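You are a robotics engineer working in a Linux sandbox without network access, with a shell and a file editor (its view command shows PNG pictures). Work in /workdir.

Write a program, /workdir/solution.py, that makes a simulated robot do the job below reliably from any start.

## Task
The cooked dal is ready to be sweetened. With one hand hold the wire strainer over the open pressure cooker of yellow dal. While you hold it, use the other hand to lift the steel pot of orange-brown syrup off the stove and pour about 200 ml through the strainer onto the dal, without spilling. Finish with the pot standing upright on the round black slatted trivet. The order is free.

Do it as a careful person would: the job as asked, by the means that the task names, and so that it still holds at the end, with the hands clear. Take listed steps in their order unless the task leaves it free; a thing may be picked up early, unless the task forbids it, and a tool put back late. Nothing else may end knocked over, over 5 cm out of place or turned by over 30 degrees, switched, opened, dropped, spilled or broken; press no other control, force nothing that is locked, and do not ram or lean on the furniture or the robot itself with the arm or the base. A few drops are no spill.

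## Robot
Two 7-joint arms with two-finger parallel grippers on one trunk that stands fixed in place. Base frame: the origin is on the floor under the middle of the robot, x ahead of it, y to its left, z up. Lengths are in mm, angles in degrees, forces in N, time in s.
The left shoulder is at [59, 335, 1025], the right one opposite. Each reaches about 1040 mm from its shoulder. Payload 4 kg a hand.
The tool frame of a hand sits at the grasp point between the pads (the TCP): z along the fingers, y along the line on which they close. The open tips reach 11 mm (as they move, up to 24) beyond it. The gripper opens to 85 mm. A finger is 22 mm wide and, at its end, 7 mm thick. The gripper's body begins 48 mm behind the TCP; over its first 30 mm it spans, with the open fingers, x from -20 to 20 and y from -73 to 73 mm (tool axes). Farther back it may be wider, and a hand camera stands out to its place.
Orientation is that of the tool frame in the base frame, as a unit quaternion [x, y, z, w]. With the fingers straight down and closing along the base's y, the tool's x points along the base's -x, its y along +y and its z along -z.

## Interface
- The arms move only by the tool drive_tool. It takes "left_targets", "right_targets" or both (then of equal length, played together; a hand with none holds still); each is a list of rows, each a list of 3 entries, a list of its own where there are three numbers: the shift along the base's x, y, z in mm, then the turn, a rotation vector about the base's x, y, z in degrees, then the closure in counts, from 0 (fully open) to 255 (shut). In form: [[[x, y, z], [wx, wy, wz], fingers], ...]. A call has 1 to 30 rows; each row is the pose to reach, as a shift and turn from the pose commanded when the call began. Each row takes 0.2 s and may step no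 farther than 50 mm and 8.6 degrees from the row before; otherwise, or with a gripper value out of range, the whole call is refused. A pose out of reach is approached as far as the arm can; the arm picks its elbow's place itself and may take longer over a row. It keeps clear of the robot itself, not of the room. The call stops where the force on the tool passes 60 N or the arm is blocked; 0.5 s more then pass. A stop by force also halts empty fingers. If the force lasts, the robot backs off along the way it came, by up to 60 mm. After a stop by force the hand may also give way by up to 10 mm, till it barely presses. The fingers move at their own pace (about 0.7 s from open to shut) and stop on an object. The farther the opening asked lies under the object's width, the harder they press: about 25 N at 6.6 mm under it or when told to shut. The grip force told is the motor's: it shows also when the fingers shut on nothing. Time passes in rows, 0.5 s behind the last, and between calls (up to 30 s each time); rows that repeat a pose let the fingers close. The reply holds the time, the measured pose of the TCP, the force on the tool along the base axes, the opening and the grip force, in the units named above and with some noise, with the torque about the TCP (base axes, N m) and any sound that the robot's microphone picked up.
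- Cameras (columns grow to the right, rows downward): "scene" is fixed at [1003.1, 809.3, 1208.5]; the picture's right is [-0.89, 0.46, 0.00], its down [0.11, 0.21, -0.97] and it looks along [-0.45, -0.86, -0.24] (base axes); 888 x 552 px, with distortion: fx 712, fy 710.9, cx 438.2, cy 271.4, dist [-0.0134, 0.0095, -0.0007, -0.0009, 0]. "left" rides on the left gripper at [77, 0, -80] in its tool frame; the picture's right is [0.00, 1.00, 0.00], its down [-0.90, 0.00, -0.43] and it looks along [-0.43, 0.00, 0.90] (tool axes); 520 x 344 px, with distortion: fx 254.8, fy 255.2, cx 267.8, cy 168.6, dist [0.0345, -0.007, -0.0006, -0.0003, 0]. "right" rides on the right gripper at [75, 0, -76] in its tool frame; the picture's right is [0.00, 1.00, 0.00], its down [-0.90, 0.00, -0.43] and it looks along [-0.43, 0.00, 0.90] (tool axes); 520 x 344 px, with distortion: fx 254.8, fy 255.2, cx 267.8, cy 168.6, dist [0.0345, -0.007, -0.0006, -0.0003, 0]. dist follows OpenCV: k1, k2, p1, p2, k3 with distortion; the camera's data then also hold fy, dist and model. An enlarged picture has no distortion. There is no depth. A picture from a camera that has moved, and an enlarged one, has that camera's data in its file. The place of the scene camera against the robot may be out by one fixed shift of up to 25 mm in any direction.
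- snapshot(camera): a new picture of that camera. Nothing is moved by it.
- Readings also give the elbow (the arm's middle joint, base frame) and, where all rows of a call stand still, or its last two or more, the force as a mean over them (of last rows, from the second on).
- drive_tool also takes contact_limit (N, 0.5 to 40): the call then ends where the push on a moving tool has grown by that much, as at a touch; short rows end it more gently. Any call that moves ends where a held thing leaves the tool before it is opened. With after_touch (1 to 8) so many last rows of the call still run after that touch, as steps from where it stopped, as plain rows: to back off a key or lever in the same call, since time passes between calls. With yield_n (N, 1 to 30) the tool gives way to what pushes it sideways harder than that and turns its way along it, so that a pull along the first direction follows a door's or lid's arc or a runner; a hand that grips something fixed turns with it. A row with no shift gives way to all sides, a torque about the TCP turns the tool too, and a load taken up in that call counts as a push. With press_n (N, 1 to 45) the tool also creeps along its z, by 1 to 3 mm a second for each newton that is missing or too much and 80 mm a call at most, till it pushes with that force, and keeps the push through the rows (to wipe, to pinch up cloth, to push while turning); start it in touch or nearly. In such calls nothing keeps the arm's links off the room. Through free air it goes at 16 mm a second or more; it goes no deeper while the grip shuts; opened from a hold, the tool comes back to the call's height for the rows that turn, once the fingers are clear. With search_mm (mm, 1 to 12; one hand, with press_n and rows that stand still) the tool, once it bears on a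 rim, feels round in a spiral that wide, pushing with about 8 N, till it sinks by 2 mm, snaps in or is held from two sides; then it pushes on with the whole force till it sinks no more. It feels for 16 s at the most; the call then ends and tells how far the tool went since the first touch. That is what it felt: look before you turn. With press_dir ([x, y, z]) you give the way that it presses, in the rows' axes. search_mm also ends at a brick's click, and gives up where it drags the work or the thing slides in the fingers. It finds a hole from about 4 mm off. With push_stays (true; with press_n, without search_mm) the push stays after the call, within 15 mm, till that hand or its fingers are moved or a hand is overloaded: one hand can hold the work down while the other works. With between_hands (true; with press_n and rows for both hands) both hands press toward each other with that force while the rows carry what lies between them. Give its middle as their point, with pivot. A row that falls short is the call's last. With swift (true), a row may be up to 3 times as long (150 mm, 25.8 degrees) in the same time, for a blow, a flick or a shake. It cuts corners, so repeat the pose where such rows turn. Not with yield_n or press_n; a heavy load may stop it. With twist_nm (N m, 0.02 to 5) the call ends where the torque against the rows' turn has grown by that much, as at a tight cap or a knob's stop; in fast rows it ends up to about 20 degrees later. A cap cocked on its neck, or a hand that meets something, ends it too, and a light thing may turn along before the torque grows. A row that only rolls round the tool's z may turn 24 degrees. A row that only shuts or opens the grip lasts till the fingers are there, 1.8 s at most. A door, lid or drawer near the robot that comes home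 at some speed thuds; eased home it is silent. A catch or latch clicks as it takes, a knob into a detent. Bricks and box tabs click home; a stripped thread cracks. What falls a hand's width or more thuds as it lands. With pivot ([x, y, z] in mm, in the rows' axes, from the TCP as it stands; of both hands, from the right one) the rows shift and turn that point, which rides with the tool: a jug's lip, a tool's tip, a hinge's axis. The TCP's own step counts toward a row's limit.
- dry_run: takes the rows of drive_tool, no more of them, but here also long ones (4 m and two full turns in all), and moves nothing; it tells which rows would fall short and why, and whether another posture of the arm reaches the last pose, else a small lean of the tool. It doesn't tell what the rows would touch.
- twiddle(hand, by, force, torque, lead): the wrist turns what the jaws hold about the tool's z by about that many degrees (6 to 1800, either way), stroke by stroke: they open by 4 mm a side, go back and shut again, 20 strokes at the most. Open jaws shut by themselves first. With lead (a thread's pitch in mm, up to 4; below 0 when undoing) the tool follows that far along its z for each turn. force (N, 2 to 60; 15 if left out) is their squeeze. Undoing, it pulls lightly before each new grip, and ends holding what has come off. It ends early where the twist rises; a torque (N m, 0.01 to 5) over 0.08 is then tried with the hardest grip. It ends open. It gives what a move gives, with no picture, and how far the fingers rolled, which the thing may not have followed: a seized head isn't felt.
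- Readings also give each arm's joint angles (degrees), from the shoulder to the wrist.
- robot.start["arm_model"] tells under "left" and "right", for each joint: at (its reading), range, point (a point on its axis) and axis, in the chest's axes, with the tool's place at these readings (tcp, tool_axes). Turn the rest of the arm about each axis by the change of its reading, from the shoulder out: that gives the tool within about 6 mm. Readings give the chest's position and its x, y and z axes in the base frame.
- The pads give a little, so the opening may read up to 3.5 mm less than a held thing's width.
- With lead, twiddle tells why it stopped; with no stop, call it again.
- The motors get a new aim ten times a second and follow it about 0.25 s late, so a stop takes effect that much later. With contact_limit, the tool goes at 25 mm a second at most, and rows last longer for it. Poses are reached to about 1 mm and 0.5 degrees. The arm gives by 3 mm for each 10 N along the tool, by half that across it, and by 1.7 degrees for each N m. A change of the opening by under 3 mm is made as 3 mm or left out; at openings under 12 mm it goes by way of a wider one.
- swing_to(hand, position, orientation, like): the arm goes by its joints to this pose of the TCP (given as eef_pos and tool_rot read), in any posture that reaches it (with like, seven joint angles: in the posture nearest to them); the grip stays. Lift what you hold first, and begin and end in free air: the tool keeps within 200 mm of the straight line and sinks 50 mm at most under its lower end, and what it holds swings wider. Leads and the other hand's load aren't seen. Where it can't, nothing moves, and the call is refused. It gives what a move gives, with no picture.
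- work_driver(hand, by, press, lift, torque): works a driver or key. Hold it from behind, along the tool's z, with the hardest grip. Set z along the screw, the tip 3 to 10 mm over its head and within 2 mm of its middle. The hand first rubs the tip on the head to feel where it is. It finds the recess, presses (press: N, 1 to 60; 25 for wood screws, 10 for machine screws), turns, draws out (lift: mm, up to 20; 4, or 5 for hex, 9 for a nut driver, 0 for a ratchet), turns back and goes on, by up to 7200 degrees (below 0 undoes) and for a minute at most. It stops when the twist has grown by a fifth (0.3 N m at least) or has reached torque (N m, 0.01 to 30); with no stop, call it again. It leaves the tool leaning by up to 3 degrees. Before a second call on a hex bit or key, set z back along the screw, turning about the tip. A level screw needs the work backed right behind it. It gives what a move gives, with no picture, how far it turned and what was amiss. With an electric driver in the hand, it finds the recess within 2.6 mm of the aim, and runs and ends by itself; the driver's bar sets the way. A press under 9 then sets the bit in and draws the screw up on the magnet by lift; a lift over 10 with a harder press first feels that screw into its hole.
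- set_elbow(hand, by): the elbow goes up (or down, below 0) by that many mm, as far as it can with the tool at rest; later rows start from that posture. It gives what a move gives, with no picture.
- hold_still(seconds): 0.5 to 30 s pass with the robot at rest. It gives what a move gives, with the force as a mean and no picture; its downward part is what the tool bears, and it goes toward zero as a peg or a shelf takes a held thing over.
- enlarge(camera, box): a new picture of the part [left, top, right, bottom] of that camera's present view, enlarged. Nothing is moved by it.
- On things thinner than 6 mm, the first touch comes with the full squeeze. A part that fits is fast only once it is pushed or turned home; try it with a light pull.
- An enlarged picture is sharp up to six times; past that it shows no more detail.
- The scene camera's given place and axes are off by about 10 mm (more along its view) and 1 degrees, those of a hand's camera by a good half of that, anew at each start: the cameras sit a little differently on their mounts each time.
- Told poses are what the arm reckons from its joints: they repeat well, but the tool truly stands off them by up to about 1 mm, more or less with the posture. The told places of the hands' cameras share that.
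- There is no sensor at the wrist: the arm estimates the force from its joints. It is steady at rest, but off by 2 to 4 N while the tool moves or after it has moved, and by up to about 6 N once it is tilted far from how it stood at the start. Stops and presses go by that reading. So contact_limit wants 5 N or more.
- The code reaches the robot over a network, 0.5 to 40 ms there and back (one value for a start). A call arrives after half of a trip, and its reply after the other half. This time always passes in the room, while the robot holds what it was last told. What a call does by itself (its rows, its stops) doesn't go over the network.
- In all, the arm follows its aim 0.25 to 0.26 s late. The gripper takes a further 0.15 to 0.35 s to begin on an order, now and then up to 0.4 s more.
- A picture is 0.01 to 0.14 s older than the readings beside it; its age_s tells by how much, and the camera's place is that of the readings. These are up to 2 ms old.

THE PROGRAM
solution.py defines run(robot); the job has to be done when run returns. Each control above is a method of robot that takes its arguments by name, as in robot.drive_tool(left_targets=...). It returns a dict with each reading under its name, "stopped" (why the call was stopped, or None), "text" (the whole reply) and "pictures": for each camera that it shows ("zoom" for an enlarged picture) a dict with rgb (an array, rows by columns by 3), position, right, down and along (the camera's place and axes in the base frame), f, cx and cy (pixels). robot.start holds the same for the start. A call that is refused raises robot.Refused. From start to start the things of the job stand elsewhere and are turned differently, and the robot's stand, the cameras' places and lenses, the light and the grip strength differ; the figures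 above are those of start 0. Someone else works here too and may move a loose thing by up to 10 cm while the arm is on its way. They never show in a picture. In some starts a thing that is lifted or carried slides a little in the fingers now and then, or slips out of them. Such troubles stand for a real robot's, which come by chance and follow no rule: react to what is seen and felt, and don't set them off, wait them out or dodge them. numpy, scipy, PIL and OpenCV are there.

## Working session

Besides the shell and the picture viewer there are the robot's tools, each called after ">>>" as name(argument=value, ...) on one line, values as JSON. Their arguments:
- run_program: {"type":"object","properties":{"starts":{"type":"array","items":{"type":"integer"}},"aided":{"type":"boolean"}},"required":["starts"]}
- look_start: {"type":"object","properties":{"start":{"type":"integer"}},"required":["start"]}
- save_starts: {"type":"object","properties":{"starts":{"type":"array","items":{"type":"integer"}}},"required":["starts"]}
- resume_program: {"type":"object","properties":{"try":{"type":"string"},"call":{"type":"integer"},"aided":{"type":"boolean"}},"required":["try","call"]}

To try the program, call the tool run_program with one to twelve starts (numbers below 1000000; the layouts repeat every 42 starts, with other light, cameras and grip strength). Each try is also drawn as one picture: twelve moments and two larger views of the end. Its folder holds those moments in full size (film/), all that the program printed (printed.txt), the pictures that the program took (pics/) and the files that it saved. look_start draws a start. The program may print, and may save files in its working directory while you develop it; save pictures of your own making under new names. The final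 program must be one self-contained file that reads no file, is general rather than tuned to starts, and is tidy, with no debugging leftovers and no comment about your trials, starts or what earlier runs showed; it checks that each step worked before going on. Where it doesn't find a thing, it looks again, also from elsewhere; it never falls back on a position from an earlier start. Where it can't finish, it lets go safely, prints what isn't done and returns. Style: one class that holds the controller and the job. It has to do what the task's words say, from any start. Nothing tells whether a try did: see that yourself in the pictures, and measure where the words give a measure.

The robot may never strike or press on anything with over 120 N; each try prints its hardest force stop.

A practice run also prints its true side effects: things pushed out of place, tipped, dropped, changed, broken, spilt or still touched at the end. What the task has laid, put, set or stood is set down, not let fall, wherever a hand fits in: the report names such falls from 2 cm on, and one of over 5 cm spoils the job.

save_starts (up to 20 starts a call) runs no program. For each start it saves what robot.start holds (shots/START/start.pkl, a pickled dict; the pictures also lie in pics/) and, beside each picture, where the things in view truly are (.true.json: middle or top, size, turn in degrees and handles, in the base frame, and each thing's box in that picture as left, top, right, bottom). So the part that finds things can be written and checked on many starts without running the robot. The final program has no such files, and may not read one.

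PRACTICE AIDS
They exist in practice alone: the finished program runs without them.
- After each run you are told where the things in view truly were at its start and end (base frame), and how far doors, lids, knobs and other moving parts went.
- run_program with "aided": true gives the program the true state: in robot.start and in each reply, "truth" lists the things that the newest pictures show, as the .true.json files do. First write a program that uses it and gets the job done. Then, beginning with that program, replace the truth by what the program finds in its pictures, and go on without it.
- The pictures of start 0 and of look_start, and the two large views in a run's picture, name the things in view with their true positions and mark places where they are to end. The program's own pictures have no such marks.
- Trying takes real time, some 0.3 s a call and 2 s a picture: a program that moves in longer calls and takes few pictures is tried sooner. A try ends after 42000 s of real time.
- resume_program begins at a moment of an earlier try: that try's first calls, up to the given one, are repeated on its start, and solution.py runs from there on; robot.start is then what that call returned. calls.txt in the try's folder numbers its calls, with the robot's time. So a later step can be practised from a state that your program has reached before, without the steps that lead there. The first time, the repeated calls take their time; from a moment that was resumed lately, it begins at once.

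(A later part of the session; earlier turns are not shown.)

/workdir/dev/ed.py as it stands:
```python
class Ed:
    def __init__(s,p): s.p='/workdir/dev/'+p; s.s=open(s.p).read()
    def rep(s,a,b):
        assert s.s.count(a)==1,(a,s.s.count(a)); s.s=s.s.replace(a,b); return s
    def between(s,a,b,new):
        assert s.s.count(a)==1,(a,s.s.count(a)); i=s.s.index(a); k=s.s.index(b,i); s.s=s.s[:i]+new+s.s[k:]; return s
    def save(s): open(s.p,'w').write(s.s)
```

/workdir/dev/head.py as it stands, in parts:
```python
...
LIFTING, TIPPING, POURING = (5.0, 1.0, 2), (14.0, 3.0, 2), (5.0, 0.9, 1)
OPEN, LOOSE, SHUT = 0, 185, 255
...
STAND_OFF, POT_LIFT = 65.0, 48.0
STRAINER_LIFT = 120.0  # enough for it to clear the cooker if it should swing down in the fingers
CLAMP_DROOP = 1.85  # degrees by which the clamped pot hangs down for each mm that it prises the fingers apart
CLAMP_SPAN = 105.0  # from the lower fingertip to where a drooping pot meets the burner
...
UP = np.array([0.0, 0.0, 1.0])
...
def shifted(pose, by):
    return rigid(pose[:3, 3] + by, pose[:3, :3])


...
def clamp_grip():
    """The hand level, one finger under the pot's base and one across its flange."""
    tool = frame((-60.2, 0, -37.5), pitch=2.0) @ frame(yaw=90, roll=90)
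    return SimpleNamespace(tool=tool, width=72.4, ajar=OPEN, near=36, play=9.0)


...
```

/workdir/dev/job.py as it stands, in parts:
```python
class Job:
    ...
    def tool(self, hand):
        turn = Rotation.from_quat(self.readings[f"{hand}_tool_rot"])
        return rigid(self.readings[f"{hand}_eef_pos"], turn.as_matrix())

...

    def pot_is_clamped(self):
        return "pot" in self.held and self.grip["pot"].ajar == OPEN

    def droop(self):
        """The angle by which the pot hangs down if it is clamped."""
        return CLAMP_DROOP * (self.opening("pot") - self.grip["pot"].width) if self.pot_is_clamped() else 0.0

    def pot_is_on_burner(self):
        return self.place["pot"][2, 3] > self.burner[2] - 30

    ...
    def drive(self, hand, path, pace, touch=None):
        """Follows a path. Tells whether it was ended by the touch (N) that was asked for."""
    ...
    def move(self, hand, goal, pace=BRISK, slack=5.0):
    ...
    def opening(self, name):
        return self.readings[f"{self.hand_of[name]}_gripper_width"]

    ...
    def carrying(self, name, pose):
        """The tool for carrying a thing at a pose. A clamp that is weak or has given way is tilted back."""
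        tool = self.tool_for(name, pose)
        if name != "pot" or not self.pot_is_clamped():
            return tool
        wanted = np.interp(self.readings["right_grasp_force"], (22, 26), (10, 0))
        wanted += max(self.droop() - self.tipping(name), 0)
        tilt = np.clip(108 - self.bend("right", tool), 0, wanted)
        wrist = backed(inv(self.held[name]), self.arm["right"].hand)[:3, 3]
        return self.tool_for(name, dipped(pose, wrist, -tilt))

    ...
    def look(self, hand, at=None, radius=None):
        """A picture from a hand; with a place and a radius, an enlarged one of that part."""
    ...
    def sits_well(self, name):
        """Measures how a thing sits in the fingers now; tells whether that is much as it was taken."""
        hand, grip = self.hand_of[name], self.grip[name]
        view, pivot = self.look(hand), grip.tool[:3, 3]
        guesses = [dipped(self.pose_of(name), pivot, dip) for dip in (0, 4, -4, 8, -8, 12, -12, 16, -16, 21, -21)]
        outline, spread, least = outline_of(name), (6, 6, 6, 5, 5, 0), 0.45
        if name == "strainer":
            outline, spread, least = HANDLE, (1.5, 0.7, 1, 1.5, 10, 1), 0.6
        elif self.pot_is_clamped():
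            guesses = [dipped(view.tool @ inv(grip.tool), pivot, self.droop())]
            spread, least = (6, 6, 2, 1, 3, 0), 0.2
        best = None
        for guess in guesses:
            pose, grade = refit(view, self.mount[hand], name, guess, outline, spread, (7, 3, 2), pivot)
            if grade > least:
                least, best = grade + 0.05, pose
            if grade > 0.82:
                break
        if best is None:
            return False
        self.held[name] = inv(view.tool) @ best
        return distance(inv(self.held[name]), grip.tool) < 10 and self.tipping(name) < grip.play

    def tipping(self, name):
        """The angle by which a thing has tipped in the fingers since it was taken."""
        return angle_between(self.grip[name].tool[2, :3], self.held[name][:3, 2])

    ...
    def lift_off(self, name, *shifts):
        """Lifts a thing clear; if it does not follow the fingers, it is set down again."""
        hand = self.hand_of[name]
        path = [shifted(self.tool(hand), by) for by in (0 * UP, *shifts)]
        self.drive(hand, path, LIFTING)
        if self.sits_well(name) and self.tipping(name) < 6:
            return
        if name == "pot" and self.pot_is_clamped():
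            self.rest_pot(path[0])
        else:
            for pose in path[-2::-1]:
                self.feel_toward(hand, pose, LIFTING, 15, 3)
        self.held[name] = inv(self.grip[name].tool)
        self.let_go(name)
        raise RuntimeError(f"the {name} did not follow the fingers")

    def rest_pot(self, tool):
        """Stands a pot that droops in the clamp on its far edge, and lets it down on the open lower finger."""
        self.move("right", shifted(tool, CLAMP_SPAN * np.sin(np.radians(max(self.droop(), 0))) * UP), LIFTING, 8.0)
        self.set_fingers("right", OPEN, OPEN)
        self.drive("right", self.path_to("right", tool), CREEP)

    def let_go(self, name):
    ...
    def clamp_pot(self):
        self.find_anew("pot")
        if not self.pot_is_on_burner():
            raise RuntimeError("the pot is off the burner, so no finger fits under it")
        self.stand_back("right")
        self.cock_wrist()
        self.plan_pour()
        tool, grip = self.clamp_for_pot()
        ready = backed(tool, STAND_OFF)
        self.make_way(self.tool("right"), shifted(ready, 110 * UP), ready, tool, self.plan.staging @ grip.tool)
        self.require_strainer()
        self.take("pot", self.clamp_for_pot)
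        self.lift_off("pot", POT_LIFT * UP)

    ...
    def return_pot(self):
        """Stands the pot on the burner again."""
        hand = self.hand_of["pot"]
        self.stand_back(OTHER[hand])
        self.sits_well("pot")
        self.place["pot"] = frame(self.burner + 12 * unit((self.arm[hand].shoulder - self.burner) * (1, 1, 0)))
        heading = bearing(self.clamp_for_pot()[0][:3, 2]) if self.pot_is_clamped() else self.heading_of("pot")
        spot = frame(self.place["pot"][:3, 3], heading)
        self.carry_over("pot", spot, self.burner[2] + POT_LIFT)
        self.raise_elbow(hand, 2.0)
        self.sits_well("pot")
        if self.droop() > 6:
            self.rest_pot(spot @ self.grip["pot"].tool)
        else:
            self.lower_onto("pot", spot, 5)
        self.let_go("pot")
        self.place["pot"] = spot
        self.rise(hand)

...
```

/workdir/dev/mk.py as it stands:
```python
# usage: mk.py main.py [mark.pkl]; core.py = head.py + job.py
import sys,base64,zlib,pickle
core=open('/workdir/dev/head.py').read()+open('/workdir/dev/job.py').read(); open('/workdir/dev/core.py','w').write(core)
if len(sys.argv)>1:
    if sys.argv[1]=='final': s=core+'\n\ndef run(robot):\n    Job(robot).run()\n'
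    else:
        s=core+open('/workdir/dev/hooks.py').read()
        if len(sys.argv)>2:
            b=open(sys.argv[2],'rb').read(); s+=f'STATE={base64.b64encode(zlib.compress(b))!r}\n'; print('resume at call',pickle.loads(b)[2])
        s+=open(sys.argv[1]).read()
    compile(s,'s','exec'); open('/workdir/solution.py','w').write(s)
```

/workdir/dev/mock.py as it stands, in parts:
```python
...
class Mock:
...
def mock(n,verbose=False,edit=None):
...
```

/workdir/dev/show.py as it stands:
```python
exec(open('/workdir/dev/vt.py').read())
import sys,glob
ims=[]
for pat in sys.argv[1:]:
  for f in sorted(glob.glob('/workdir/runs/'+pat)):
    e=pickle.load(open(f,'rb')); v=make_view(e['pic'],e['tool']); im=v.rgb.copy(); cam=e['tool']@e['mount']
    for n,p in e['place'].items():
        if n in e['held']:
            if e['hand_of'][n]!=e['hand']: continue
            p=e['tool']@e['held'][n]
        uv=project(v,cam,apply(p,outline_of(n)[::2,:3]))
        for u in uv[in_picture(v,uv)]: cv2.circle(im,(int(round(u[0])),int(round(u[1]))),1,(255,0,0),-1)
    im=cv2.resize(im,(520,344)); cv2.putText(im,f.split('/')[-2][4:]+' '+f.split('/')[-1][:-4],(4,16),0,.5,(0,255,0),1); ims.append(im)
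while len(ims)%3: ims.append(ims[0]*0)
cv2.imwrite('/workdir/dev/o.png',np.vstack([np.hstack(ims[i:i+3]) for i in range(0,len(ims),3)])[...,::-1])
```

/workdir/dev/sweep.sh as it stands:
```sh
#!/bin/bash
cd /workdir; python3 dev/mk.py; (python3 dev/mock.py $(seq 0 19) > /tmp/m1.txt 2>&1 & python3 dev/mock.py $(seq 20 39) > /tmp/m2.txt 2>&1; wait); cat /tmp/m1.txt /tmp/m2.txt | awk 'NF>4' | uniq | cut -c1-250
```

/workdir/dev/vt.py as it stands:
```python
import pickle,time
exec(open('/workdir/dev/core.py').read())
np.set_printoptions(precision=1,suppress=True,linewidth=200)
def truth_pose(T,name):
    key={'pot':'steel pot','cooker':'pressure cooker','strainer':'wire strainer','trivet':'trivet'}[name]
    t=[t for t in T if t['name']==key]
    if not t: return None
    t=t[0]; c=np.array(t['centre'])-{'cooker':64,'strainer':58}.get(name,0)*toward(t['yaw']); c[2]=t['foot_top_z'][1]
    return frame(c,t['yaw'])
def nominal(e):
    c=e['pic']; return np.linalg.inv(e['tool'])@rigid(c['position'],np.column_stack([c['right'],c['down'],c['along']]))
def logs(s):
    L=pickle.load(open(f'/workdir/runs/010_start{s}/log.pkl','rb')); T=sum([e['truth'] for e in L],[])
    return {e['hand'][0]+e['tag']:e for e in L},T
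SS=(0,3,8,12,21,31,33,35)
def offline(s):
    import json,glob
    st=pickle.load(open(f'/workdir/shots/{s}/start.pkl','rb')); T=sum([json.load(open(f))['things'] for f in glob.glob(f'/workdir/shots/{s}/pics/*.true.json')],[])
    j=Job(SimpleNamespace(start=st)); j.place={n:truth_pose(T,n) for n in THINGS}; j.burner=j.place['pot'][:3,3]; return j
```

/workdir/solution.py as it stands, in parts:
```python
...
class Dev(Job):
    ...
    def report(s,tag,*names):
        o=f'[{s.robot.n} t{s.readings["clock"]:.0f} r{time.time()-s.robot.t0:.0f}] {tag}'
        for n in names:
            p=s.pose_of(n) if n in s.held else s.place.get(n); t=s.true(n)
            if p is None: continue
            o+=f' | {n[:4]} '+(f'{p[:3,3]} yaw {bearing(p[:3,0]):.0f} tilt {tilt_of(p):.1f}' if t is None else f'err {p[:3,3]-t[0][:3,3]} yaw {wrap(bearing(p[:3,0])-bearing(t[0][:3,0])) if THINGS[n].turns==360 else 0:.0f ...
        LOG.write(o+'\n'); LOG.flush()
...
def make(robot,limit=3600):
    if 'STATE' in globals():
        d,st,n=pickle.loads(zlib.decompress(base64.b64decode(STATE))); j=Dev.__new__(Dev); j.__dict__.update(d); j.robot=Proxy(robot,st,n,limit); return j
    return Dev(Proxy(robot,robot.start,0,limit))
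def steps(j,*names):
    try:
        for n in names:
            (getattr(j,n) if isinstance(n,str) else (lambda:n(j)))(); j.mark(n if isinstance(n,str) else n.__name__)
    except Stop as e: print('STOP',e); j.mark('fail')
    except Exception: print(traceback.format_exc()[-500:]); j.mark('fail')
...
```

>>> run_program(starts=[3,39,27,0,28,25,24], aided=true)

```text
start 3: the program ran to its end; ended at 197 s after 98 calls; force stops 0; side effects: spilled 27 ml or g; strainer was pushed out of place; syrup pot is still touched; strainer is still touched; something was spilt; picture: runs/026_start3/film.png
truly, at the start (base frame, mm): wire strainer middle [478.0, 280.0, 824.0], turned 4.0 degrees; steel pot middle [819.0, -50.0, 982.0], turned -90.0 degrees; pressure cooker middle [463.0, -452.0, 858.0], turned -92.0 degrees; trivet middle [588.0, 87.0, 808.0], turned -2.0 degrees; rear burner knob middle [670.0, -275.0, 855.0], turned to 0.0 degrees (shut 0.0, open 170.0); left burner knob middle [670.0, -110.0, 855.0], turned to 0.0 degrees (shut 0.0, open 170.0)
truly, at the end (base frame, mm): wire strainer middle [475.0, -330.0, 921.0], turned 80.0 degrees; steel pot middle [329.0, -504.0, 1028.0], turned -58.0 degrees; pressure cooker middle [463.0, -452.0, 858.0], turned -92.0 degrees; trivet middle [588.0, 87.0, 808.0], turned -2.0 degrees; right burner knob middle [670.0, -440.0, 855.0], turned to 0.0 degrees (shut 0.0, open 170.0); left burner knob middle [670.0, -110.0, 855.0], turned to 0.0 degrees (shut 0.0, open 170.0); burner head middle [819.0, -500.0, 918.0], turned -90.0 degrees; pan support middle [819.0, -500.0, 924.0], turned -90.0 degrees; burner head middle [819.0, -50.0, 918.0], turned -90.0 degrees; pan support middle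 [821.0, -52.0, 924.0], turned -90.0 degrees; burner head middle [925.0, -275.0, 918.0], turned -90.0 degrees; pan support middle [925.0, -276.0, 924.0], turned -90.0 degrees
truly, parts that move: rear burner knob turns from 0 (shut) to 170 (open) degrees: 0 at the start, 0 to 0 on the way, 0 at the end; left burner knob turns from 0 (shut) to 170 (open) degrees: 0 at the start, 0 to 0 on the way, 0 at the end; right burner knob turns from 0 (shut) to 170 (open) degrees: 0 at the start, 0 to 0 on the way, 0 at the end; tongs arm turns from 0 (shut) to 32 (open) degrees: 9 at the start, 9 to 9 on the way, 9 at the end
Trouble: the pot did not follow the fingers.
STOP ready to pour

start 39: the program ran to its end; ended at 259 s after 129 calls; force stops 0; side effects: spilled 7 ml or g; strainer was pushed out of place; syrup pot is still touched; strainer is still touched; something was spilt; picture: runs/026_start39/film.png
truly, at the start (base frame, mm): wire strainer middle [510.0, 132.0, 824.0], turned -90.0 degrees; steel pot middle [919.0, 50.0, 982.0], turned -90.0 degrees; pressure cooker middle [604.0, -306.0, 858.0], turned -89.0 degrees; trivet middle [681.0, 381.0, 808.0], turned -21.0 degrees
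truly, at the end (base frame, mm): wire strainer middle [591.0, -187.0, 920.0], turned 100.0 degrees; steel pot middle [514.0, -400.0, 1078.0], turned -37.0 degrees; pressure cooker middle [604.0, -306.0, 858.0], turned -89.0 degrees; trivet middle [681.0, 381.0, 808.0], turned -21.0 degrees; rear burner knob middle [770.0, -175.0, 855.0], turned to 0.0 degrees (shut 0.0, open 170.0); left burner knob middle [770.0, -10.0, 855.0], turned to 0.0 degrees (shut 0.0, open 170.0); right burner knob middle [770.0, -340.0, 855.0], turned to 0.0 degrees (shut 0.0, open 170.0); burner head middle [919.0, 50.0, 918.0], turned -90.0 degrees; pan support middle [922.0, 47.0, 924.0], turned -90.0 degrees; burner head middle [919.0, -400.0, 918.0], turned -90.0 degrees; pan support middle [919.0, -400.0, 924.0], turned -90.0 degrees; burner head middle [1025.0, -175.0, 918.0], turned -90.0 degrees; pan support middle [1025.0, -176.0, 924.0], turned -90.0 degrees
truly, parts that move: left burner knob turns from 0 (shut) to 170 (open) degrees: 0 at the start, 0 to 0 on the way, 0 at the end; rear burner knob turns from 0 (shut) to 170 (open) degrees: 0 at the start, 0 to 0 on the way, 0 at the end; right burner knob turns from 0 (shut) to 170 (open) degrees: 0 at the start, 0 to 0 on the way, 0 at the end; tongs arm turns from 0 (shut) to 32 (open) degrees: 9 at the start, 9 to 9 on the way, 9 at the end
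Trouble: the strainer slipped out of the fingers.
Trouble: the pot did not follow the fingers.
STOP ready to pour

start 27: the program ran to its end; ended at 238 s after 120 calls; force stops 0; side effects: spilled 34 ml or g; strainer was pushed out of place; syrup pot is still touched; strainer is still touched; something was spilt; picture: runs/026_start27/film.png
truly, at the start (base frame, mm): wire strainer middle [510.0, 132.0, 824.0], turned -90.0 degrees; steel pot middle [919.0, 50.0, 982.0], turned -90.0 degrees; pressure cooker middle [600.0, -164.0, 858.0], turned -90.0 degrees; trivet middle [691.0, 182.0, 808.0], turned -58.0 degrees; left burner knob middle [770.0, -10.0, 855.0], turned to 0.0 degrees (shut 0.0, open 170.0); rear burner knob middle [770.0, -175.0, 855.0], turned to 0.0 degrees (shut 0.0, open 170.0)
truly, at the end (base frame, mm): wire strainer middle [610.0, -43.0, 919.0], turned 80.0 degrees; steel pot middle [570.0, -276.0, 1031.0], turned -18.0 degrees; pressure cooker middle [600.0, -164.0, 858.0], turned -90.0 degrees; trivet middle [691.0, 182.0, 808.0], turned -58.0 degrees; left burner knob middle [770.0, -10.0, 855.0], turned to 0.0 degrees (shut 0.0, open 170.0); rear burner knob middle [770.0, -175.0, 855.0], turned to 0.0 degrees (shut 0.0, open 170.0); right burner knob middle [770.0, -340.0, 855.0], turned to 0.0 degrees (shut 0.0, open 170.0); burner head middle [919.0, 50.0, 918.0], turned -90.0 degrees; pan support middle [920.0, 47.0, 924.0], turned -90.0 degrees; burner head middle [919.0, -400.0, 918.0], turned -90.0 degrees; pan support middle [919.0, -400.0, 924.0], turned -90.0 degrees; pot tongs middle [864.0, 317.0, 805.0], turned -82.0 degrees; burner head middle [1025.0, -175.0, 918.0], turned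 -90.0 degrees; pan support middle [1025.0, -176.0, 924.0], turned -90.0 degrees; tongs arm middle [883.0, 305.0, 807.0], turned to 9.0 degrees (shut 0.0, open 32.0)
truly, parts that move: left burner knob turns from 0 (shut) to 170 (open) degrees: 0 at the start, 0 to 0 on the way, 0 at the end; rear burner knob turns from 0 (shut) to 170 (open) degrees: 0 at the start, 0 to 0 on the way, 0 at the end; right burner knob turns from 0 (shut) to 170 (open) degrees: 0 at the start, 0 to 0 on the way, 0 at the end; tongs arm turns from 0 (shut) to 32 (open) degrees: 9 at the start, 9 to 9 on the way, 9 at the end
Trouble: the strainer was not between the fingers.
Trouble: the pot did not follow the fingers.
STOP ready to pour

start 0: the program ran to its end; ended at 162 s after 82 calls; force stops 0; side effects: strainer was pushed out of place; strainer is still touched; syrup pot was dropped, not set down; picture: runs/026_start0/film.png
truly, at the start (base frame, mm): wire strainer middle [507.0, 272.0, 824.0], turned -95.0 degrees; steel pot middle [919.0, 50.0, 982.0], turned -90.0 degrees; pressure cooker middle [585.0, -170.0, 858.0], turned 97.0 degrees; trivet middle [695.0, 188.0, 808.0], turned -85.0 degrees
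truly, at the end (base frame, mm): wire strainer middle [581.0, 244.0, 1041.0], turned 100.0 degrees; steel pot middle [503.0, -405.0, 837.0], turned -23.0 degrees; pressure cooker middle [586.0, -169.0, 858.0], turned 97.0 degrees; trivet middle [695.0, 188.0, 808.0], turned -85.0 degrees; right burner knob middle [770.0, -340.0, 855.0], turned to 0.0 degrees (shut 0.0, open 170.0); pot tongs middle [864.0, 317.0, 805.0], turned -82.0 degrees; left burner knob middle [770.0, -10.0, 855.0], turned to 0.0 degrees (shut 0.0, open 170.0); tongs arm middle [883.0, 305.0, 807.0], turned to 9.0 degrees (shut 0.0, open 32.0); burner head middle [919.0, 50.0, 918.0], turned -90.0 degrees; pan support middle [921.0, 47.0, 924.0], turned -90.0 degrees
truly, parts that move: left burner knob turns from 0 (shut) to 170 (open) degrees: 0 at the start, 0 to 0 on the way, 0 at the end; rear burner knob turns from 0 (shut) to 170 (open) degrees: 0 at the start, 0 to 0 on the way, 0 at the end; right burner knob turns from 0 (shut) to 170 (open) degrees: 0 at the start, 0 to 0 on the way, 0 at the end; tongs arm turns from 0 (shut) to 32 (open) degrees: 9 at the start, 9 to 9 on the way, 9 at the end
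Trouble: the strainer was not between the fingers.
STOP fell

start 28: the program ran to its end; ended at 158 s after 83 calls; force stops 0; side effects: syrup pot tipped; spilled 8 ml or g; strainer was pushed out of place; syrup pot is still touched; strainer is still touched; picture: runs/026_start28/film.png
truly, at the start (base frame, mm): wire strainer middle [510.0, 82.0, 824.0], turned -90.0 degrees; steel pot middle [919.0, 0.0, 982.0], turned -90.0 degrees; pressure cooker middle [600.0, -214.0, 858.0], turned -90.0 degrees; trivet middle [676.0, 214.0, 808.0], turned -177.0 degrees
truly, at the end (base frame, mm): wire strainer middle [577.0, 190.0, 1040.0], turned 90.0 degrees; steel pot middle [552.0, -291.0, 983.0], turned -14.0 degrees; pressure cooker middle [600.0, -214.0, 858.0], turned -90.0 degrees; trivet middle [676.0, 214.0, 808.0], turned -177.0 degrees; rear burner knob middle [770.0, -225.0, 855.0], turned to 0.0 degrees (shut 0.0, open 170.0); pot tongs middle [864.0, 267.0, 805.0], turned -82.0 degrees; left burner knob middle [770.0, -60.0, 855.0], turned to 0.0 degrees (shut 0.0, open 170.0); tongs arm middle [883.0, 255.0, 807.0], turned to 9.0 degrees (shut 0.0, open 32.0); burner head middle [919.0, -450.0, 918.0], turned -90.0 degrees; pan support middle [919.0, -450.0, 924.0], turned -90.0 degrees; burner head middle [919.0, 0.0, 918.0], turned -90.0 degrees; pan support middle [920.0, -3.0, 924.0], turned -90.0 degrees
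truly, parts that move: rear burner knob turns from 0 (shut) to 170 (open) degrees: 0 at the start, 0 to 0 on the way, 0 at the end; left burner knob turns from 0 (shut) to 170 (open) degrees: 0 at the start, 0 to 0 on the way, 0 at the end; right burner knob turns from 0 (shut) to 170 (open) degrees: 0 at the start, 0 to 0 on the way, 0 at the end; tongs arm turns from 0 (shut) to 32 (open) degrees: 9 at the start, 9 to 9 on the way, 9 at the end
Trouble: the strainer slipped out of the fingers.
STOP fell

start 25: the program ran to its end; ended at 117 s after 57 calls; force stops 0; side effects: syrup pot tipped; strainer was pushed out of place; syrup pot is still touched; strainer is still touched; picture: runs/026_start25/film.png
truly, at the start (base frame, mm): wire strainer middle [460.0, 82.0, 824.0], turned -90.0 degrees; steel pot middle [869.0, 0.0, 982.0], turned -90.0 degrees; pressure cooker middle [550.0, -214.0, 858.0], turned -90.0 degrees; trivet middle [642.0, 361.0, 808.0], turned -64.0 degrees
truly, at the end (base frame, mm): wire strainer middle [558.0, 228.0, 1045.0], turned 80.0 degrees; steel pot middle [491.0, -301.0, 977.0], turned -19.0 degrees; pressure cooker middle [550.0, -214.0, 858.0], turned -90.0 degrees; trivet middle [642.0, 361.0, 808.0], turned -64.0 degrees; right burner knob middle [720.0, -390.0, 855.0], turned to 0.0 degrees (shut 0.0, open 170.0); rear burner knob middle [720.0, -225.0, 855.0], turned to 0.0 degrees (shut 0.0, open 170.0); pot tongs middle [814.0, 267.0, 805.0], turned -82.0 degrees; tongs arm middle [833.0, 255.0, 807.0], turned to 9.0 degrees (shut 0.0, open 32.0); left burner knob middle [720.0, -60.0, 855.0], turned to 0.0 degrees (shut 0.0, open 170.0); burner head middle [869.0, 0.0, 918.0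], turned -90.0 degrees; pan support middle [871.0, -3.0, 924.0], turned -90.0 degrees; burner head middle [869.0, -450.0, 918.0], turned -90.0 degrees; pan support middle [869.0, -450.0, 924.0], turned -90.0 degrees
truly, parts that move: rear burner knob turns from 0 (shut) to 170 (open) degrees: 0 at the start, 0 to 0 on the way, 0 at the end; right burner knob turns from 0 (shut) to 170 (open) degrees: 0 at the start, 0 to 0 on the way, 0 at the end; left burner knob turns from 0 (shut) to 170 (open) degrees: 0 at the start, 0 to 0 on the way, 0 at the end; tongs arm turns from 0 (shut) to 32 (open) degrees: 9 at the start, 9 to 9 on the way, 9 at the end
STOP fell

start 24: the program ran to its end; ended at 202 s after 101 calls; force stops 0; side effects: strainer was pushed out of place; syrup pot is still touched; strainer is still touched; picture: runs/026_start24/film.png
truly, at the start (base frame, mm): wire strainer middle [410.0, 132.0, 824.0], turned -90.0 degrees; steel pot middle [819.0, 50.0, 982.0], turned -90.0 degrees; pressure cooker middle [500.0, -164.0, 858.0], turned -90.0 degrees; trivet middle [577.0, 162.0, 808.0], turned 169.0 degrees; left burner knob middle [670.0, -10.0, 855.0], turned to 0.0 degrees (shut 0.0, open 170.0); rear burner knob middle [670.0, -175.0, 855.0], turned to 0.0 degrees (shut 0.0, open 170.0)
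truly, at the end (base frame, mm): wire strainer middle [521.0, -45.0, 920.0], turned 69.0 degrees; steel pot middle [441.0, -270.0, 1099.0], turned -26.0 degrees; pressure cooker middle [500.0, -164.0, 858.0], turned -90.0 degrees; trivet middle [577.0, 162.0, 808.0], turned 169.0 degrees; left burner knob middle [670.0, -10.0, 855.0], turned to 0.0 degrees (shut 0.0, open 170.0); rear burner knob middle [670.0, -175.0, 855.0], turned to 0.0 degrees (shut 0.0, open 170.0); burner head middle [819.0, 50.0, 918.0], turned -90.0 degrees; pan support middle [820.0, 48.0, 924.0], turned -90.0 degrees; right burner knob middle [670.0, -340.0, 855.0], turned to 0.0 degrees (shut 0.0, open 170.0); burner head middle [925.0, -175.0, 918.0], turned -90.0 degrees; pan support middle [925.0, -176.0, 924.0], turned -90.0 degrees; pot tongs middle [764.0, 317.0, 805.0], turned -82.0 degrees; burner head middle [819.0, -400.0, 918.0], turned -90.0 degrees; tongs arm middle [783.0, 305.0, 807.0], turned to 9.0 degrees (shut 0.0, open 32.0); pan support middle [819.0, -400.0, 924.0], turned -90.0 degrees
truly, parts that move: left burner knob turns from 0 (shut) to 170 (open) degrees: 0 at the start, 0 to 0 on the way, 0 at the end; rear burner knob turns from 0 (shut) to 170 (open) degrees: 0 at the start, 0 to 0 on the way, 0 at the end; right burner knob turns from 0 (shut) to 170 (open) degrees: 0 at the start, 0 to 0 on the way, 0 at the end; tongs arm turns from 0 (shut) to 32 (open) degrees: 9 at the start, 9 to 9 on the way, 9 at the end
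Trouble: the strainer lay where the hand has no room.
STOP ready to pour
```

```bash
cd /workdir && python3 dev/mk.py final && for s in 3 39 27 0 28 25; do echo == $s; grep -A5 loosened runs/026_start$s/log.txt | cut -c1-170; grep -A9 'loosen\|sits_well>set_fingers' runs/026_start$s/trace.txt | grep drive | cut -c1-200; done; echo; cut -c1-160 runs/026_start24/log.txt | sed -n 8,24p; python3 dev/show.py '026_start3/v05[5-9]*' '026_start3/v06[0-3]*' '026_start27/*rest_pot*'; ls runs/026_start27/ | grep sits
```

```text
== 3
[55 t106 r245] loosened w82.8 | pot err [-9.6 -0.6 -9.9] yaw 0 tilt 0.6/24
[56 t106 r248] seat False q-0.21 tip0.0 off0.0 d0.0mm [0. 0.] w82.8 g37 | pot err [-9.6 -0.6 -9.9] yaw 0 tilt 0.6/24
[60 t113 r471] rested | pot err [-7.9  0.8  0.1] yaw 0 tilt 0.7/0
[61 t116 r477] TROUBLE f>clamp_pot>lift_off the pot did not follow the fingers
[67 t133 r509] find | pot err [-1.6  0.5  3. ] yaw 0 tilt 0.0/0
[76 t149 r533] cal | pot err [0.1 0.  0.7] yaw 0 tilt 0.1/0
54 drive r f>clamp_pot>lift_off>sits_well>set_fingers n7 t106.1 real109.6 p[ 758.1  -55.6 1029.3] q[ 22  48 -15 104 -29 -66 114] w82.8 g36.9 F[-3.2  2.8  0.2] 
57 drive r lift_off>rest_pot>rest_pot>move>drive n4 t108.7 real86.3 p[ 759.2  -55.7 1016.7] q[ 22  50 -15 104 -28 -69 113] w79.4 g32.5 F[-3.4  4.   0.5] 
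58 drive r clamp_pot>lift_off>rest_pot>rest_pot>set_fingers n2 t109.8 real37.4 p[ 759.3  -55.7 1017.2] q[ 22  50 -15 104 -28 -69 113] w85.1 g0.4 F[-2.8  3.4 -1.9] 
59 drive r clamp_pot>lift_off>rest_pot>rest_pot>drive n15 t113.4 real96.0 p[759.1 -55.7 981.8] q[ 23  54 -14 103 -27 -71 111] w85.1 g0.1 F[-2.1  4.1  1.1] 
61 drive r lift_off>let_go>pass_by>move>drive n8 t115.5 real6.8 p[693.3 -61.2 984. ] q[ 25  51 -15 115 -29 -80 108] w85.1 g0.0 F[-2.1  3.5 -0.8] 
62 drive l carry_over>travel>pass_by>move>drive n12 t118.4 real8.5 p[ 499.5  416.2 1070.3] q[-24  26   5  74 -25  93 -61] w14.1 g38.8 F[-0.1  2.2 -0.3] 
63 drive r rise>lift_to>pass_by>move>drive n4 t119.8 real1.7 p[ 694.   -61.7 1089.1] q[ 23  37 -18 113 -35 -67 117] w85.1 g0.0 F[-4.3  4.6 -0.2] 
== 39
[86 t172 r271] loosened w83.2 | pot err [-9.7 -1.2 -9.5] yaw 0 tilt 0.4/25
[87 t172 r273] seat False q-0.17 tip0.0 off0.0 d0.0mm [0. 0.] w83.2 g20 | pot err [-9.7 -1.2 -9.5] yaw 0 tilt 0.4/25
[91 t180 r481] rested | pot err [-16.2  -1.5  -0.4] yaw 0 tilt 0.4/0
[92 t182 r485] TROUBLE f>clamp_pot>lift_off the pot did not follow the fingers
[98 t200 r510] find | pot err [-2.9 -1.1  3.1] yaw 0 tilt 0.0/0
[107 t213 r531] cal | pot err [-0.6 -1.   1. ] yaw 0 tilt 0.1/0
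85 drive r f>clamp_pot>lift_off>sits_well>set_fingers n7 t172.3 real64.5 p[ 855.1   42.6 1030.4] q[ 52  62  36  74 -46 -32  97] w83.2 g19.8 F[ 0.2 -0.8 -1.8] 
88 drive r lift_off>rest_pot>rest_pot>move>drive n4 t175.0 real85.8 p[ 854.7   42.6 1016.8] q[ 52  63  34  74 -45 -34  96] w79.2 g20.7 F[-0.4 -0.1 -1. ] 
89 drive r clamp_pot>lift_off>rest_pot>rest_pot>set_fingers n2 t176.3 real44.3 p[ 855.1   42.9 1015.1] q[ 52  63  34  74 -45 -34  96] w85.1 g0.0 F[-0.2  0.1 -3.4] 
90 drive r clamp_pot>lift_off>rest_pot>rest_pot>drive n14 t179.7 real76.3 p[855.7  42.2 981.5] q[ 51  66  33  74 -45 -36  94] w85.1 g0.1 F[ 0.2  1.  -0.9] 
92 drive r lift_off>let_go>pass_by>move>drive n8 t181.9 real3.9 p[790.7  35.2 983.6] q[ 57  61  33  88 -43 -43  90] w85.1 g0.1 F[ 1.1  0.8 -1.2] 
93 drive l carry_over>travel>pass_by>move>drive n9 t184.3 real2.8 p[ 501.9  413.6 1071. ] q[-12  24  17  76 -24  91 -61] w14.0 g23.9 F[ 0.8 -2.2 -0.1] 
94 drive r rise>lift_to>pass_by>move>drive n4 t185.6 real1.4 p[ 790.7   35.4 1091.3] q[ 58  50  36  86 -45 -33  99] w85.1 g0.0 F[ 0.4  1.6 -2.1] 
== 27
[78 t153 r284] loosened w83.2 | pot err [-10.4  -1.1  -8.5] yaw 0 tilt 0.5/25
[79 t153 r287] seat False q-0.22 tip0.0 off0.0 d0.0mm [0. 0.] w83.2 g34 | pot err [-10.4  -1.1  -8.5] yaw 0 tilt 0.5/25
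[83 t160 r498] rested | pot err [-7.5  2.2 -0.7] yaw 0 tilt 0.7/0
[84 t162 r507] TROUBLE f>clamp_pot>lift_off the pot did not follow the fingers
[90 t180 r537] find | pot err [1.  0.  0.9] yaw 0 tilt 0.0/0
[99 t194 r558] cal | pot err [0.9 0.2 0.2] yaw 0 tilt 0.0/0
77 drive r f>clamp_pot>lift_off>sits_well>set_fingers n7 t153.1 real99.2 p[ 856.6   44.4 1030.1] q[ 54  64  40  73 -47 -29  93] w83.2 g33.8 F[-1.9 -0.2 -1.9] 
80 drive r lift_off>rest_pot>rest_pot>move>drive n4 t155.0 real65.2 p[ 857.3   45.8 1016.5] q[ 54  65  40  73 -45 -31  92] w79.2 g34.6 F[-1.7  0.1 -1.6] 
81 drive r clamp_pot>lift_off>rest_pot>rest_pot>set_fingers n2 t156.3 real47.2 p[ 857.7   45.6 1015.8] q[ 54  65  40  73 -45 -30  92] w85.2 g0.0 F[-1.2  1.3 -4.1] 
82 drive r clamp_pot>lift_off>rest_pot>rest_pot>drive n15 t159.9 real97.3 p[857.1  45.3 981.5] q[ 53  68  38  73 -47 -33  92] w85.2 g0.1 F[-0.6  0.9 -1.4] 
84 drive r lift_off>let_go>pass_by>move>drive n8 t162.1 real8.2 p[791.9  38.9 984.9] q[ 59  62  38  87 -44 -40  87] w85.2 g0.1 F[-0.8  1.1 -2.5] 
85 drive l carry_over>travel>pass_by>move>drive n10 t164.6 real6.7 p[ 504.8  409.6 1068.6] q[  4  20  20  79  -5  82 -75] w13.7 g35.6 F[ 0.2  0.  -0.1] 
86 drive r rise>lift_to>pass_by>move>drive n4 t166.0 real3.5 p[ 791.4   39.6 1089.6] q[ 61  52  41  86 -46 -30  96] w85.2 g0.0 F[-1.2  1.5 -2.3] 
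== 0
[82 t162 r719] loosened w0.0 | pot err [ -2.3  12.9 232.7] yaw 0 tilt 5.9/0
[82 t162 r719] MARK fail
81 drive r sweeten>f>line_up>sits_well>set_fingers n7 t161.9 real334.6 p[ 471.8 -440.  1062.8] q[ -59   46   -5  105  112 -102   61] w0.0 g20.1 F[-2.5 -4.   2. ] 
== 28
[83 t158 r550] loosened w0.0 | pot err [ -4.3 -16.7 -14.7] yaw 0 tilt 0.4/73
[83 t158 r550] MARK fail
82 drive r sweeten>f>line_up>sits_well>set_fingers n7 t157.5 real348.8 p[ 536.5 -367.4 1033.1] q[ -41   52   -3   85  116 -105   51] w0.0 g25.6 F[ 1.  -0.5  2.5] 
== 25
[57 t117 r392] loosened w0.0 | pot err [ -5.7 -20.4  -9.8] yaw 0 tilt 0.3/64
[57 t117 r392] MARK fail
56 drive r sweeten>f>line_up>sits_well>set_fingers n7 t117.0 real240.7 p[ 465.  -377.7 1032.6] q[ -46   45    4  106  116 -103   65] w0.0 g30.1 F[-1.6 -4.3  2.2] 

[37 t76 r111] MARK astray
[41 t82 r125] find | stra err [  0.1  -9.  -24.5] yaw -0 tilt 14.0/14
[50 t100 r149] cal | stra err [  0.4  -7.9 -22.8] yaw -0 tilt 14.1/14
[55 t115 r162] TROUBLE f>take_strainer the strainer lay where the hand has no room
[59 t121 r170] find | stra err [-0.1 -0.  -1.6] yaw 0 tilt 0.0/0
[68 t138 r193] cal | stra err [ 0.6 -0.1 -1.2] yaw 0 tilt 0.1/0
[72 t144 r199] still True 0.90 | stra err [ 1.2  0.2 -1.3] yaw 0 tilt 0.1/0
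[75 t147 r203] still True 0.86 | stra err [ 2.   0.9 -1.3] yaw 0 tilt 0.1/0
[78 t151 r208] seat True q1.00 tip0.7 off0.5 d1.0mm [0.3 0.6] w13.6 g21 | stra err [ 0.3 -0.5 -0.6] yaw 0 tilt 0.7/0
[78 t151 r208] MARK 078_take_strainer
[79 t159 r217] plan heading 70 handle 70
[83 t173 r237] seat True q1.00 tip3.2 off0.6 d5.1mm [ 0.1 -3.8] w13.6 g21 | stra err [ -0.5  -1.4 -17.5] yaw 1 tilt 4.1/5
[86 t178 r243] still True 0.98 | pot err [-3.6  1.1 -0.1] yaw 0 tilt 0.1/0
[89 t181 r248] still True 0.77 | pot err [-3.2  1.2 -0.3] yaw 0 tilt 0.1/0
[92 t188 r259] seat True q0.79 tip0.7 off0.3 d0.6mm [-0.3 -0.7] w71.9 g20 | pot err [-3.5  1.8 -1.5] yaw 0 tilt 0.4/0
[92 t188 r259] MARK 092_clamp_pot
[92 t188 r259] plan heading 70 handle 70
v063_l_sits_well.pkl
v068_l_sits_well.pkl
v078_r_sits_well.pkl
v079_r_sits_well.pkl
v103_l_sits_well.pkl
v112_r_sits_well.pkl
v115_r_sits_well.pkl
v116_l_sits_well.pkl
v118_l_sits_well.pkl
```

```bash
cd /workdir && cp dev/job.py dev/job_v9.py && cp dev/head.py dev/head_v9.py && cp solution.py dev/solution_v9.py && cat > dev/r15.py <<'E'
def run(robot):
    j=make(robot,2000); j.readings=robot.start
    j.closure['right']=SHUT; j.cocked['right']=True; j.grip['pot']=clamp_grip(); j.held['pot']=inv(clamp_grip().tool)
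    def back(j):
        j.sits_well('pot')
        if j.tool('right')[0,3]>800:
            j.rest_pot(shifted(j.tool('right'),-48.5*UP)); j.held['pot']=inv(clamp_grip().tool); j.let_go('pot')
        else: j.return_pot()
        j.look('right'); j.report('end','pot')
    steps(j,back)
E
python3 dev/mk.py dev/r15.py runs/024_start81/mark_drop.pkl; sed -n 205,210p runs/024_start81/calls.txt | cut -c1-100
```

```text
resume at call 195
205 324.0 s drive_tool
206 324.0 s snapshot
207 325.9 s drive_tool
208 330.9 s drive_tool
209 335.0 s drive_tool
210 335.0 s snapshot
```

>>> resume_program(try="024_start81", call=209, aided=true)

```text
start 81: the program ran to its end; ended at 343 s after 5 calls; force stops 0; side effects: spilled 69 ml or g; strainer was pushed out of place; syrup pot was dropped, not set down; something was spilt; picture: runs/027_start81/film.png
truly, at the start (base frame, mm): wire strainer middle [510.0, 132.0, 824.0], turned -90.0 degrees; steel pot middle [919.0, 50.0, 982.0], turned -90.0 degrees; pressure cooker middle [604.0, -305.0, 858.0], turned -89.0 degrees; trivet middle [681.0, 381.0, 808.0], turned -21.0 degrees
truly, at the end (base frame, mm): wire strainer middle [517.0, 77.0, 814.0], turned -84.0 degrees; steel pot middle [822.0, -215.0, 937.0], turned -85.0 degrees; pressure cooker middle [602.0, -305.0, 858.0], turned -89.0 degrees; trivet middle [681.0, 381.0, 808.0], turned -21.0 degrees; rear burner knob middle [770.0, -175.0, 855.0], turned to 0.0 degrees (shut 0.0, open 170.0); right burner knob middle [770.0, -340.0, 855.0], turned to 0.0 degrees (shut 0.0, open 170.0); burner head middle [919.0, -400.0, 918.0], turned -90.0 degrees; pan support middle [919.0, -400.0, 924.0], turned -90.0 degrees; burner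 head middle [1025.0, -175.0, 918.0], turned -90.0 degrees; pan support middle [1025.0, -176.0, 924.0], turned -90.0 degrees; burner head middle [919.0, 50.0, 918.0], turned -90.0 degrees; pan support middle [920.0, 47.0, 924.0], turned -90.0 degrees
truly, parts that move: left burner knob turns from 0 (shut) to 170 (open) degrees: 0 at the start, 0 to 0 on the way, 0 at the end; rear burner knob turns from 0 (shut) to 170 (open) degrees: 0 at the start, 0 to 0 on the way, 0 at the end; right burner knob turns from 0 (shut) to 170 (open) degrees: 0 at the start, 0 to 0 on the way, 0 at the end; tongs arm turns from 0 (shut) to 32 (open) degrees: 9 at the start, 9 to 9 on the way, 9 at the end; right vessel cupboard door turns from 0 (shut) to 108 (open) degrees: 0 at the start, 0 to 0 on the way, 0 at the end
^^
  File "solution.py", line 615, in drive
    return self.drive(hand, path[:half + 1], pace, touch) or self.drive(hand, path[half:], pace, touch)
                                                             ~~~~~~~~~~^^^^^^^^^^^^^^^^^^^^^^^^^^^^^^^^
  File "solution.py", line 618, in drive
    self.check_loads()
    ~~~~~~~~~~~~~~~~^^
  File "solution.py", line 676, in check_loads
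    raise RuntimeError(f"the {name} slipped out of the fingers")
RuntimeError: the pot slipped out of the fingers
```

```bash
cd /workdir; cut -c1-260 runs/027_start81/trace.txt; cut -c1-200 runs/027_start81/log.txt
```

```text
196 snaps r back>sits_well>sits_well>look>look n0 t0.0 real2.4 p[0] q[0] wNone gNone F[0] 
197 snaps r return_pot>sits_well>sits_well>look>look n0 t0.0 real6.5 p[0] q[0] wNone gNone F[0] 
198 drive r return_pot>carry_over>pass_by>move>drive n7 t337.0 real172.5 p[ 477.5 -632.8 1105.1] q[ -74   48   -5  100   95 -103   57] w80.8 g43.6 F[ 1.1  0.  -9.5] 
199 drive r travel>pass_by>move>drive>drive n18 t341.2 real382.5 p[ 657.8 -296.2 1108.6] q[-30  42 -26 131  31 -85 100] w80.8 g43.8 F[ 1.2 -1.3 -8.2] 
200 drive r travel>pass_by>move>drive>drive n18 t342.9 real364.6 p[ 686.1 -245.3 1111.5] q[-20  44 -29 127  18 -86 106] w4.8 g1.9 F[ 3.5 -1.   1.1] stopped in row 4 (right hand): the held thing left the tool; the commanded pose is now the measured one
[196 t335 r2] seat False q-0.34 tip0.0 off0.0 d0.0mm [0. 0.] w80.8 g44 | pot err [-10.7  -5.5  -6.7] yaw 0 tilt 0.8/19
[197 t335 r9] seat False q-0.32 tip0.0 off0.0 d0.0mm [0. 0.] w80.8 g44 | pot err [-10.7  -5.5  -6.7] yaw 0 tilt 0.8/19
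[200 t343 r928] MARK fail
```

View /workdir/runs/027_start81/film.png

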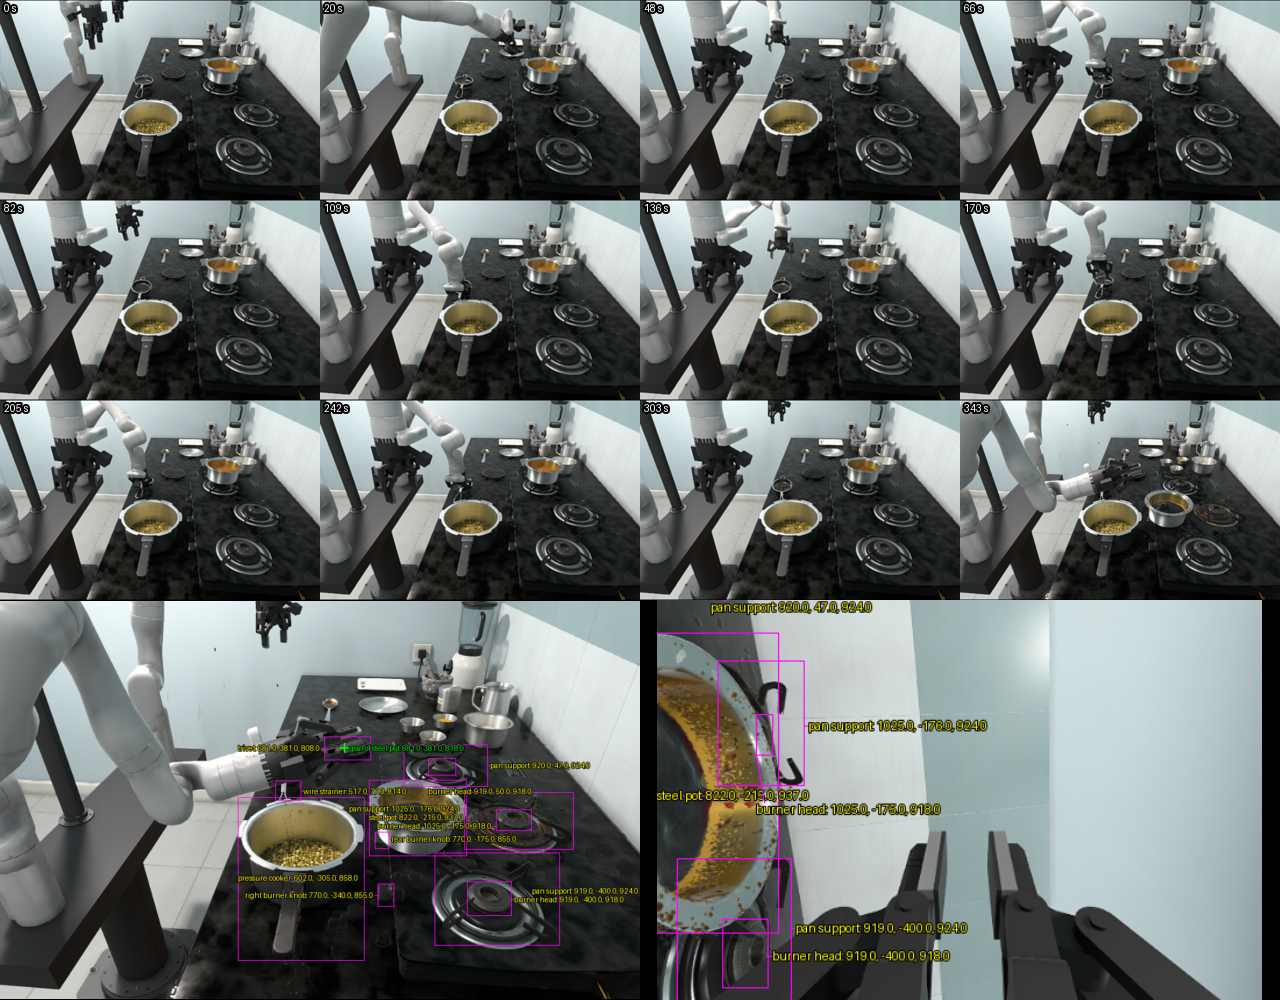

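```bash
cd /workdir/dev && python3 - <<'E'
from ed import Ed
e=Ed('job.py')
e.rep('''        self.drive(hand, path, LIFTING)
        if self.sits_well(name) and self.tipping(name) < 6:
            return
        if name == "pot" and self.pot_is_clamped():
''','''        for pose in path[1:]:
            if self.droop(name) < FIRM:
                self.drive(hand, [self.tool(hand), pose], LIFTING)
        if self.droop(name) < FIRM and self.sits_well(name) and self.tipping(name) < FIRM:
            return
        if self.is_clamped(name):
''')
e.rep('''    def pot_is_clamped(self):
        return "pot" in self.held and self.grip["pot"].ajar == OPEN
''','''    def is_clamped(self, name):
        return name in self.held and self.grip[name].ajar == OPEN
''')
e.between('    def droop(self):','    def pot_is_on_burner','''    def droop(self, name):
        """The angle by which a clamped thing hangs down."""
        return CLAMP_DROOP * (self.opening(name) - self.grip[name].width) if self.is_clamped(name) else 0.0

''')
e.rep('if name != "pot" or not self.pot_is_clamped():','if not self.is_clamped(name):')
e.rep('elif self.pot_is_clamped():','elif self.is_clamped(name):')
e.s=e.s.replace('self.pot_is_clamped()','self.is_clamped("pot")')
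e.rep('max(self.droop() - self.tipping','max(self.droop(name) - self.tipping').rep('pivot, self.droop())','pivot, self.droop(name))')
e.rep('''        self.move("right", shifted(tool, CLAMP_SPAN * np.sin(np.radians(max(self.droop(), 0))) * UP), LIFTING, 8.0)
''','''        sag = CLAMP_SPAN * np.sin(np.radians(max(self.droop("pot"), 0)))
        self.move("right", shifted(tool, sag * UP), LIFTING, 8.0)
''')
e.rep('if self.droop() > 6:','if self.droop("pot") > FIRM:')
e.rep('self.lift_off("pot", POT_LIFT * UP)','self.lift_off("pot", 25 * UP, POT_LIFT * UP)')
e.save()
h=Ed('head.py'); h.rep('CLAMP_DROOP =','FIRM = 6.0  # a thing that tips less than this in the fingers is held well\nCLAMP_DROOP =').save()
E
cd /workdir && grep -n "droop()\|pot_is_clamped" dev/job.py; dev/sweep.sh; python3 dev/mk.py final && awk 'length>120' solution.py; cp dev/job.py dev/job_v10.py && cp dev/head.py dev/head_v10.py && cp solution.py dev/solution_v10.py; tail -5 solution.py
```

```text
6 195 l h60/60 survey/l:limJ7=4.0
9 212 r h70/80 set_pot_down/l:limJ6=2.9 -/l:limJ6=4.0
26 213 r h70/80 set_pot_down/l:limJ6=5.7 -/l:limJ6=5.6
28 216 l h70/110 pour/r:load=13.1
            print(f"Not done: {step}.")


def run(robot):
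    Job(robot).run()
```

```bash
cd /workdir && cat > /tmp/t1.py <<'E'
import sys; sys.argv=['x']
src=open('/workdir/dev/mock.py').read().split("if __name__")[0]; exec(src)
_d=Mock.drive_tool
for where,W in (('lift_off',82),('line_up',81),('line_up',0),('take_strainer',0)):
    st={'n':0}
    def d(s,**k):
        r=_d(s,**k); names=[x.name for x in traceback.extract_stack()]; h='left' if 'left_targets' in k else 'right'
        want='left' if where=='take_strainer' else 'right'; thing='strainer' if want=='left' else 'pot'
        if h==want and st['n']==0 and where in names and thing in s.j.held: st['n']=1
        if h==want and st['n']==1:
            if k[h+'_targets'][-1][2]==255: s.r[h+'_gripper_width']=r[h+'_gripper_width']=W
            else: st['n']=2
        return r
    Mock.drive_tool=d
    for n in (0,3,24): mock(n)
E
python3 /tmp/t1.py 2>&1 | cut -c1-200
```

```text
Trouble: the pot did not follow the fingers.
0 270 l h60/100
3 207 r h40/90
24 215 l h80/80
Trouble: the pot sits too loosely for pouring.
0 292 l h60/100 return_pot/r:room=-15.1 return_pot/r:-tq=-35.8
3 207 r h40/90
24 215 l h80/80
Trouble: the pot slipped out of the fingers.
Trouble: the right arm cannot get to [ 378. -402. 1032.].
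Trouble: the right arm cannot get to [ 378. -402. 1032.].
Trouble: the right arm cannot get to [ 378. -402. 1032.].
Trouble: the right arm cannot get to [ 378. -402. 1032.].
Trouble: the right arm cannot get to [ 378. -402. 1032.].
Trouble: the right arm cannot get to [ 378. -402. 1032.].
Trouble: the right arm cannot get to [ 378. -402. 1032.].
Trouble: the right arm cannot get to [ 378. -402. 1032.].
Trouble: the right arm cannot get to [ 378. -402. 1032.].
Not done: pouring the syrup.
0 591 r h60/100 clamp_pot/r:limJ4=0.2 return_strainer/r:limJ4=2.2 return_strainer/r:pot=-30.0 pinch_pot/r:limJ6=3.2
3 207 r h40/90
24 215 l h80/80
Trouble: the strainer slipped out of the fingers.
0 250 l h60/100
3 207 r h40/90
24 215 l h80/80
```

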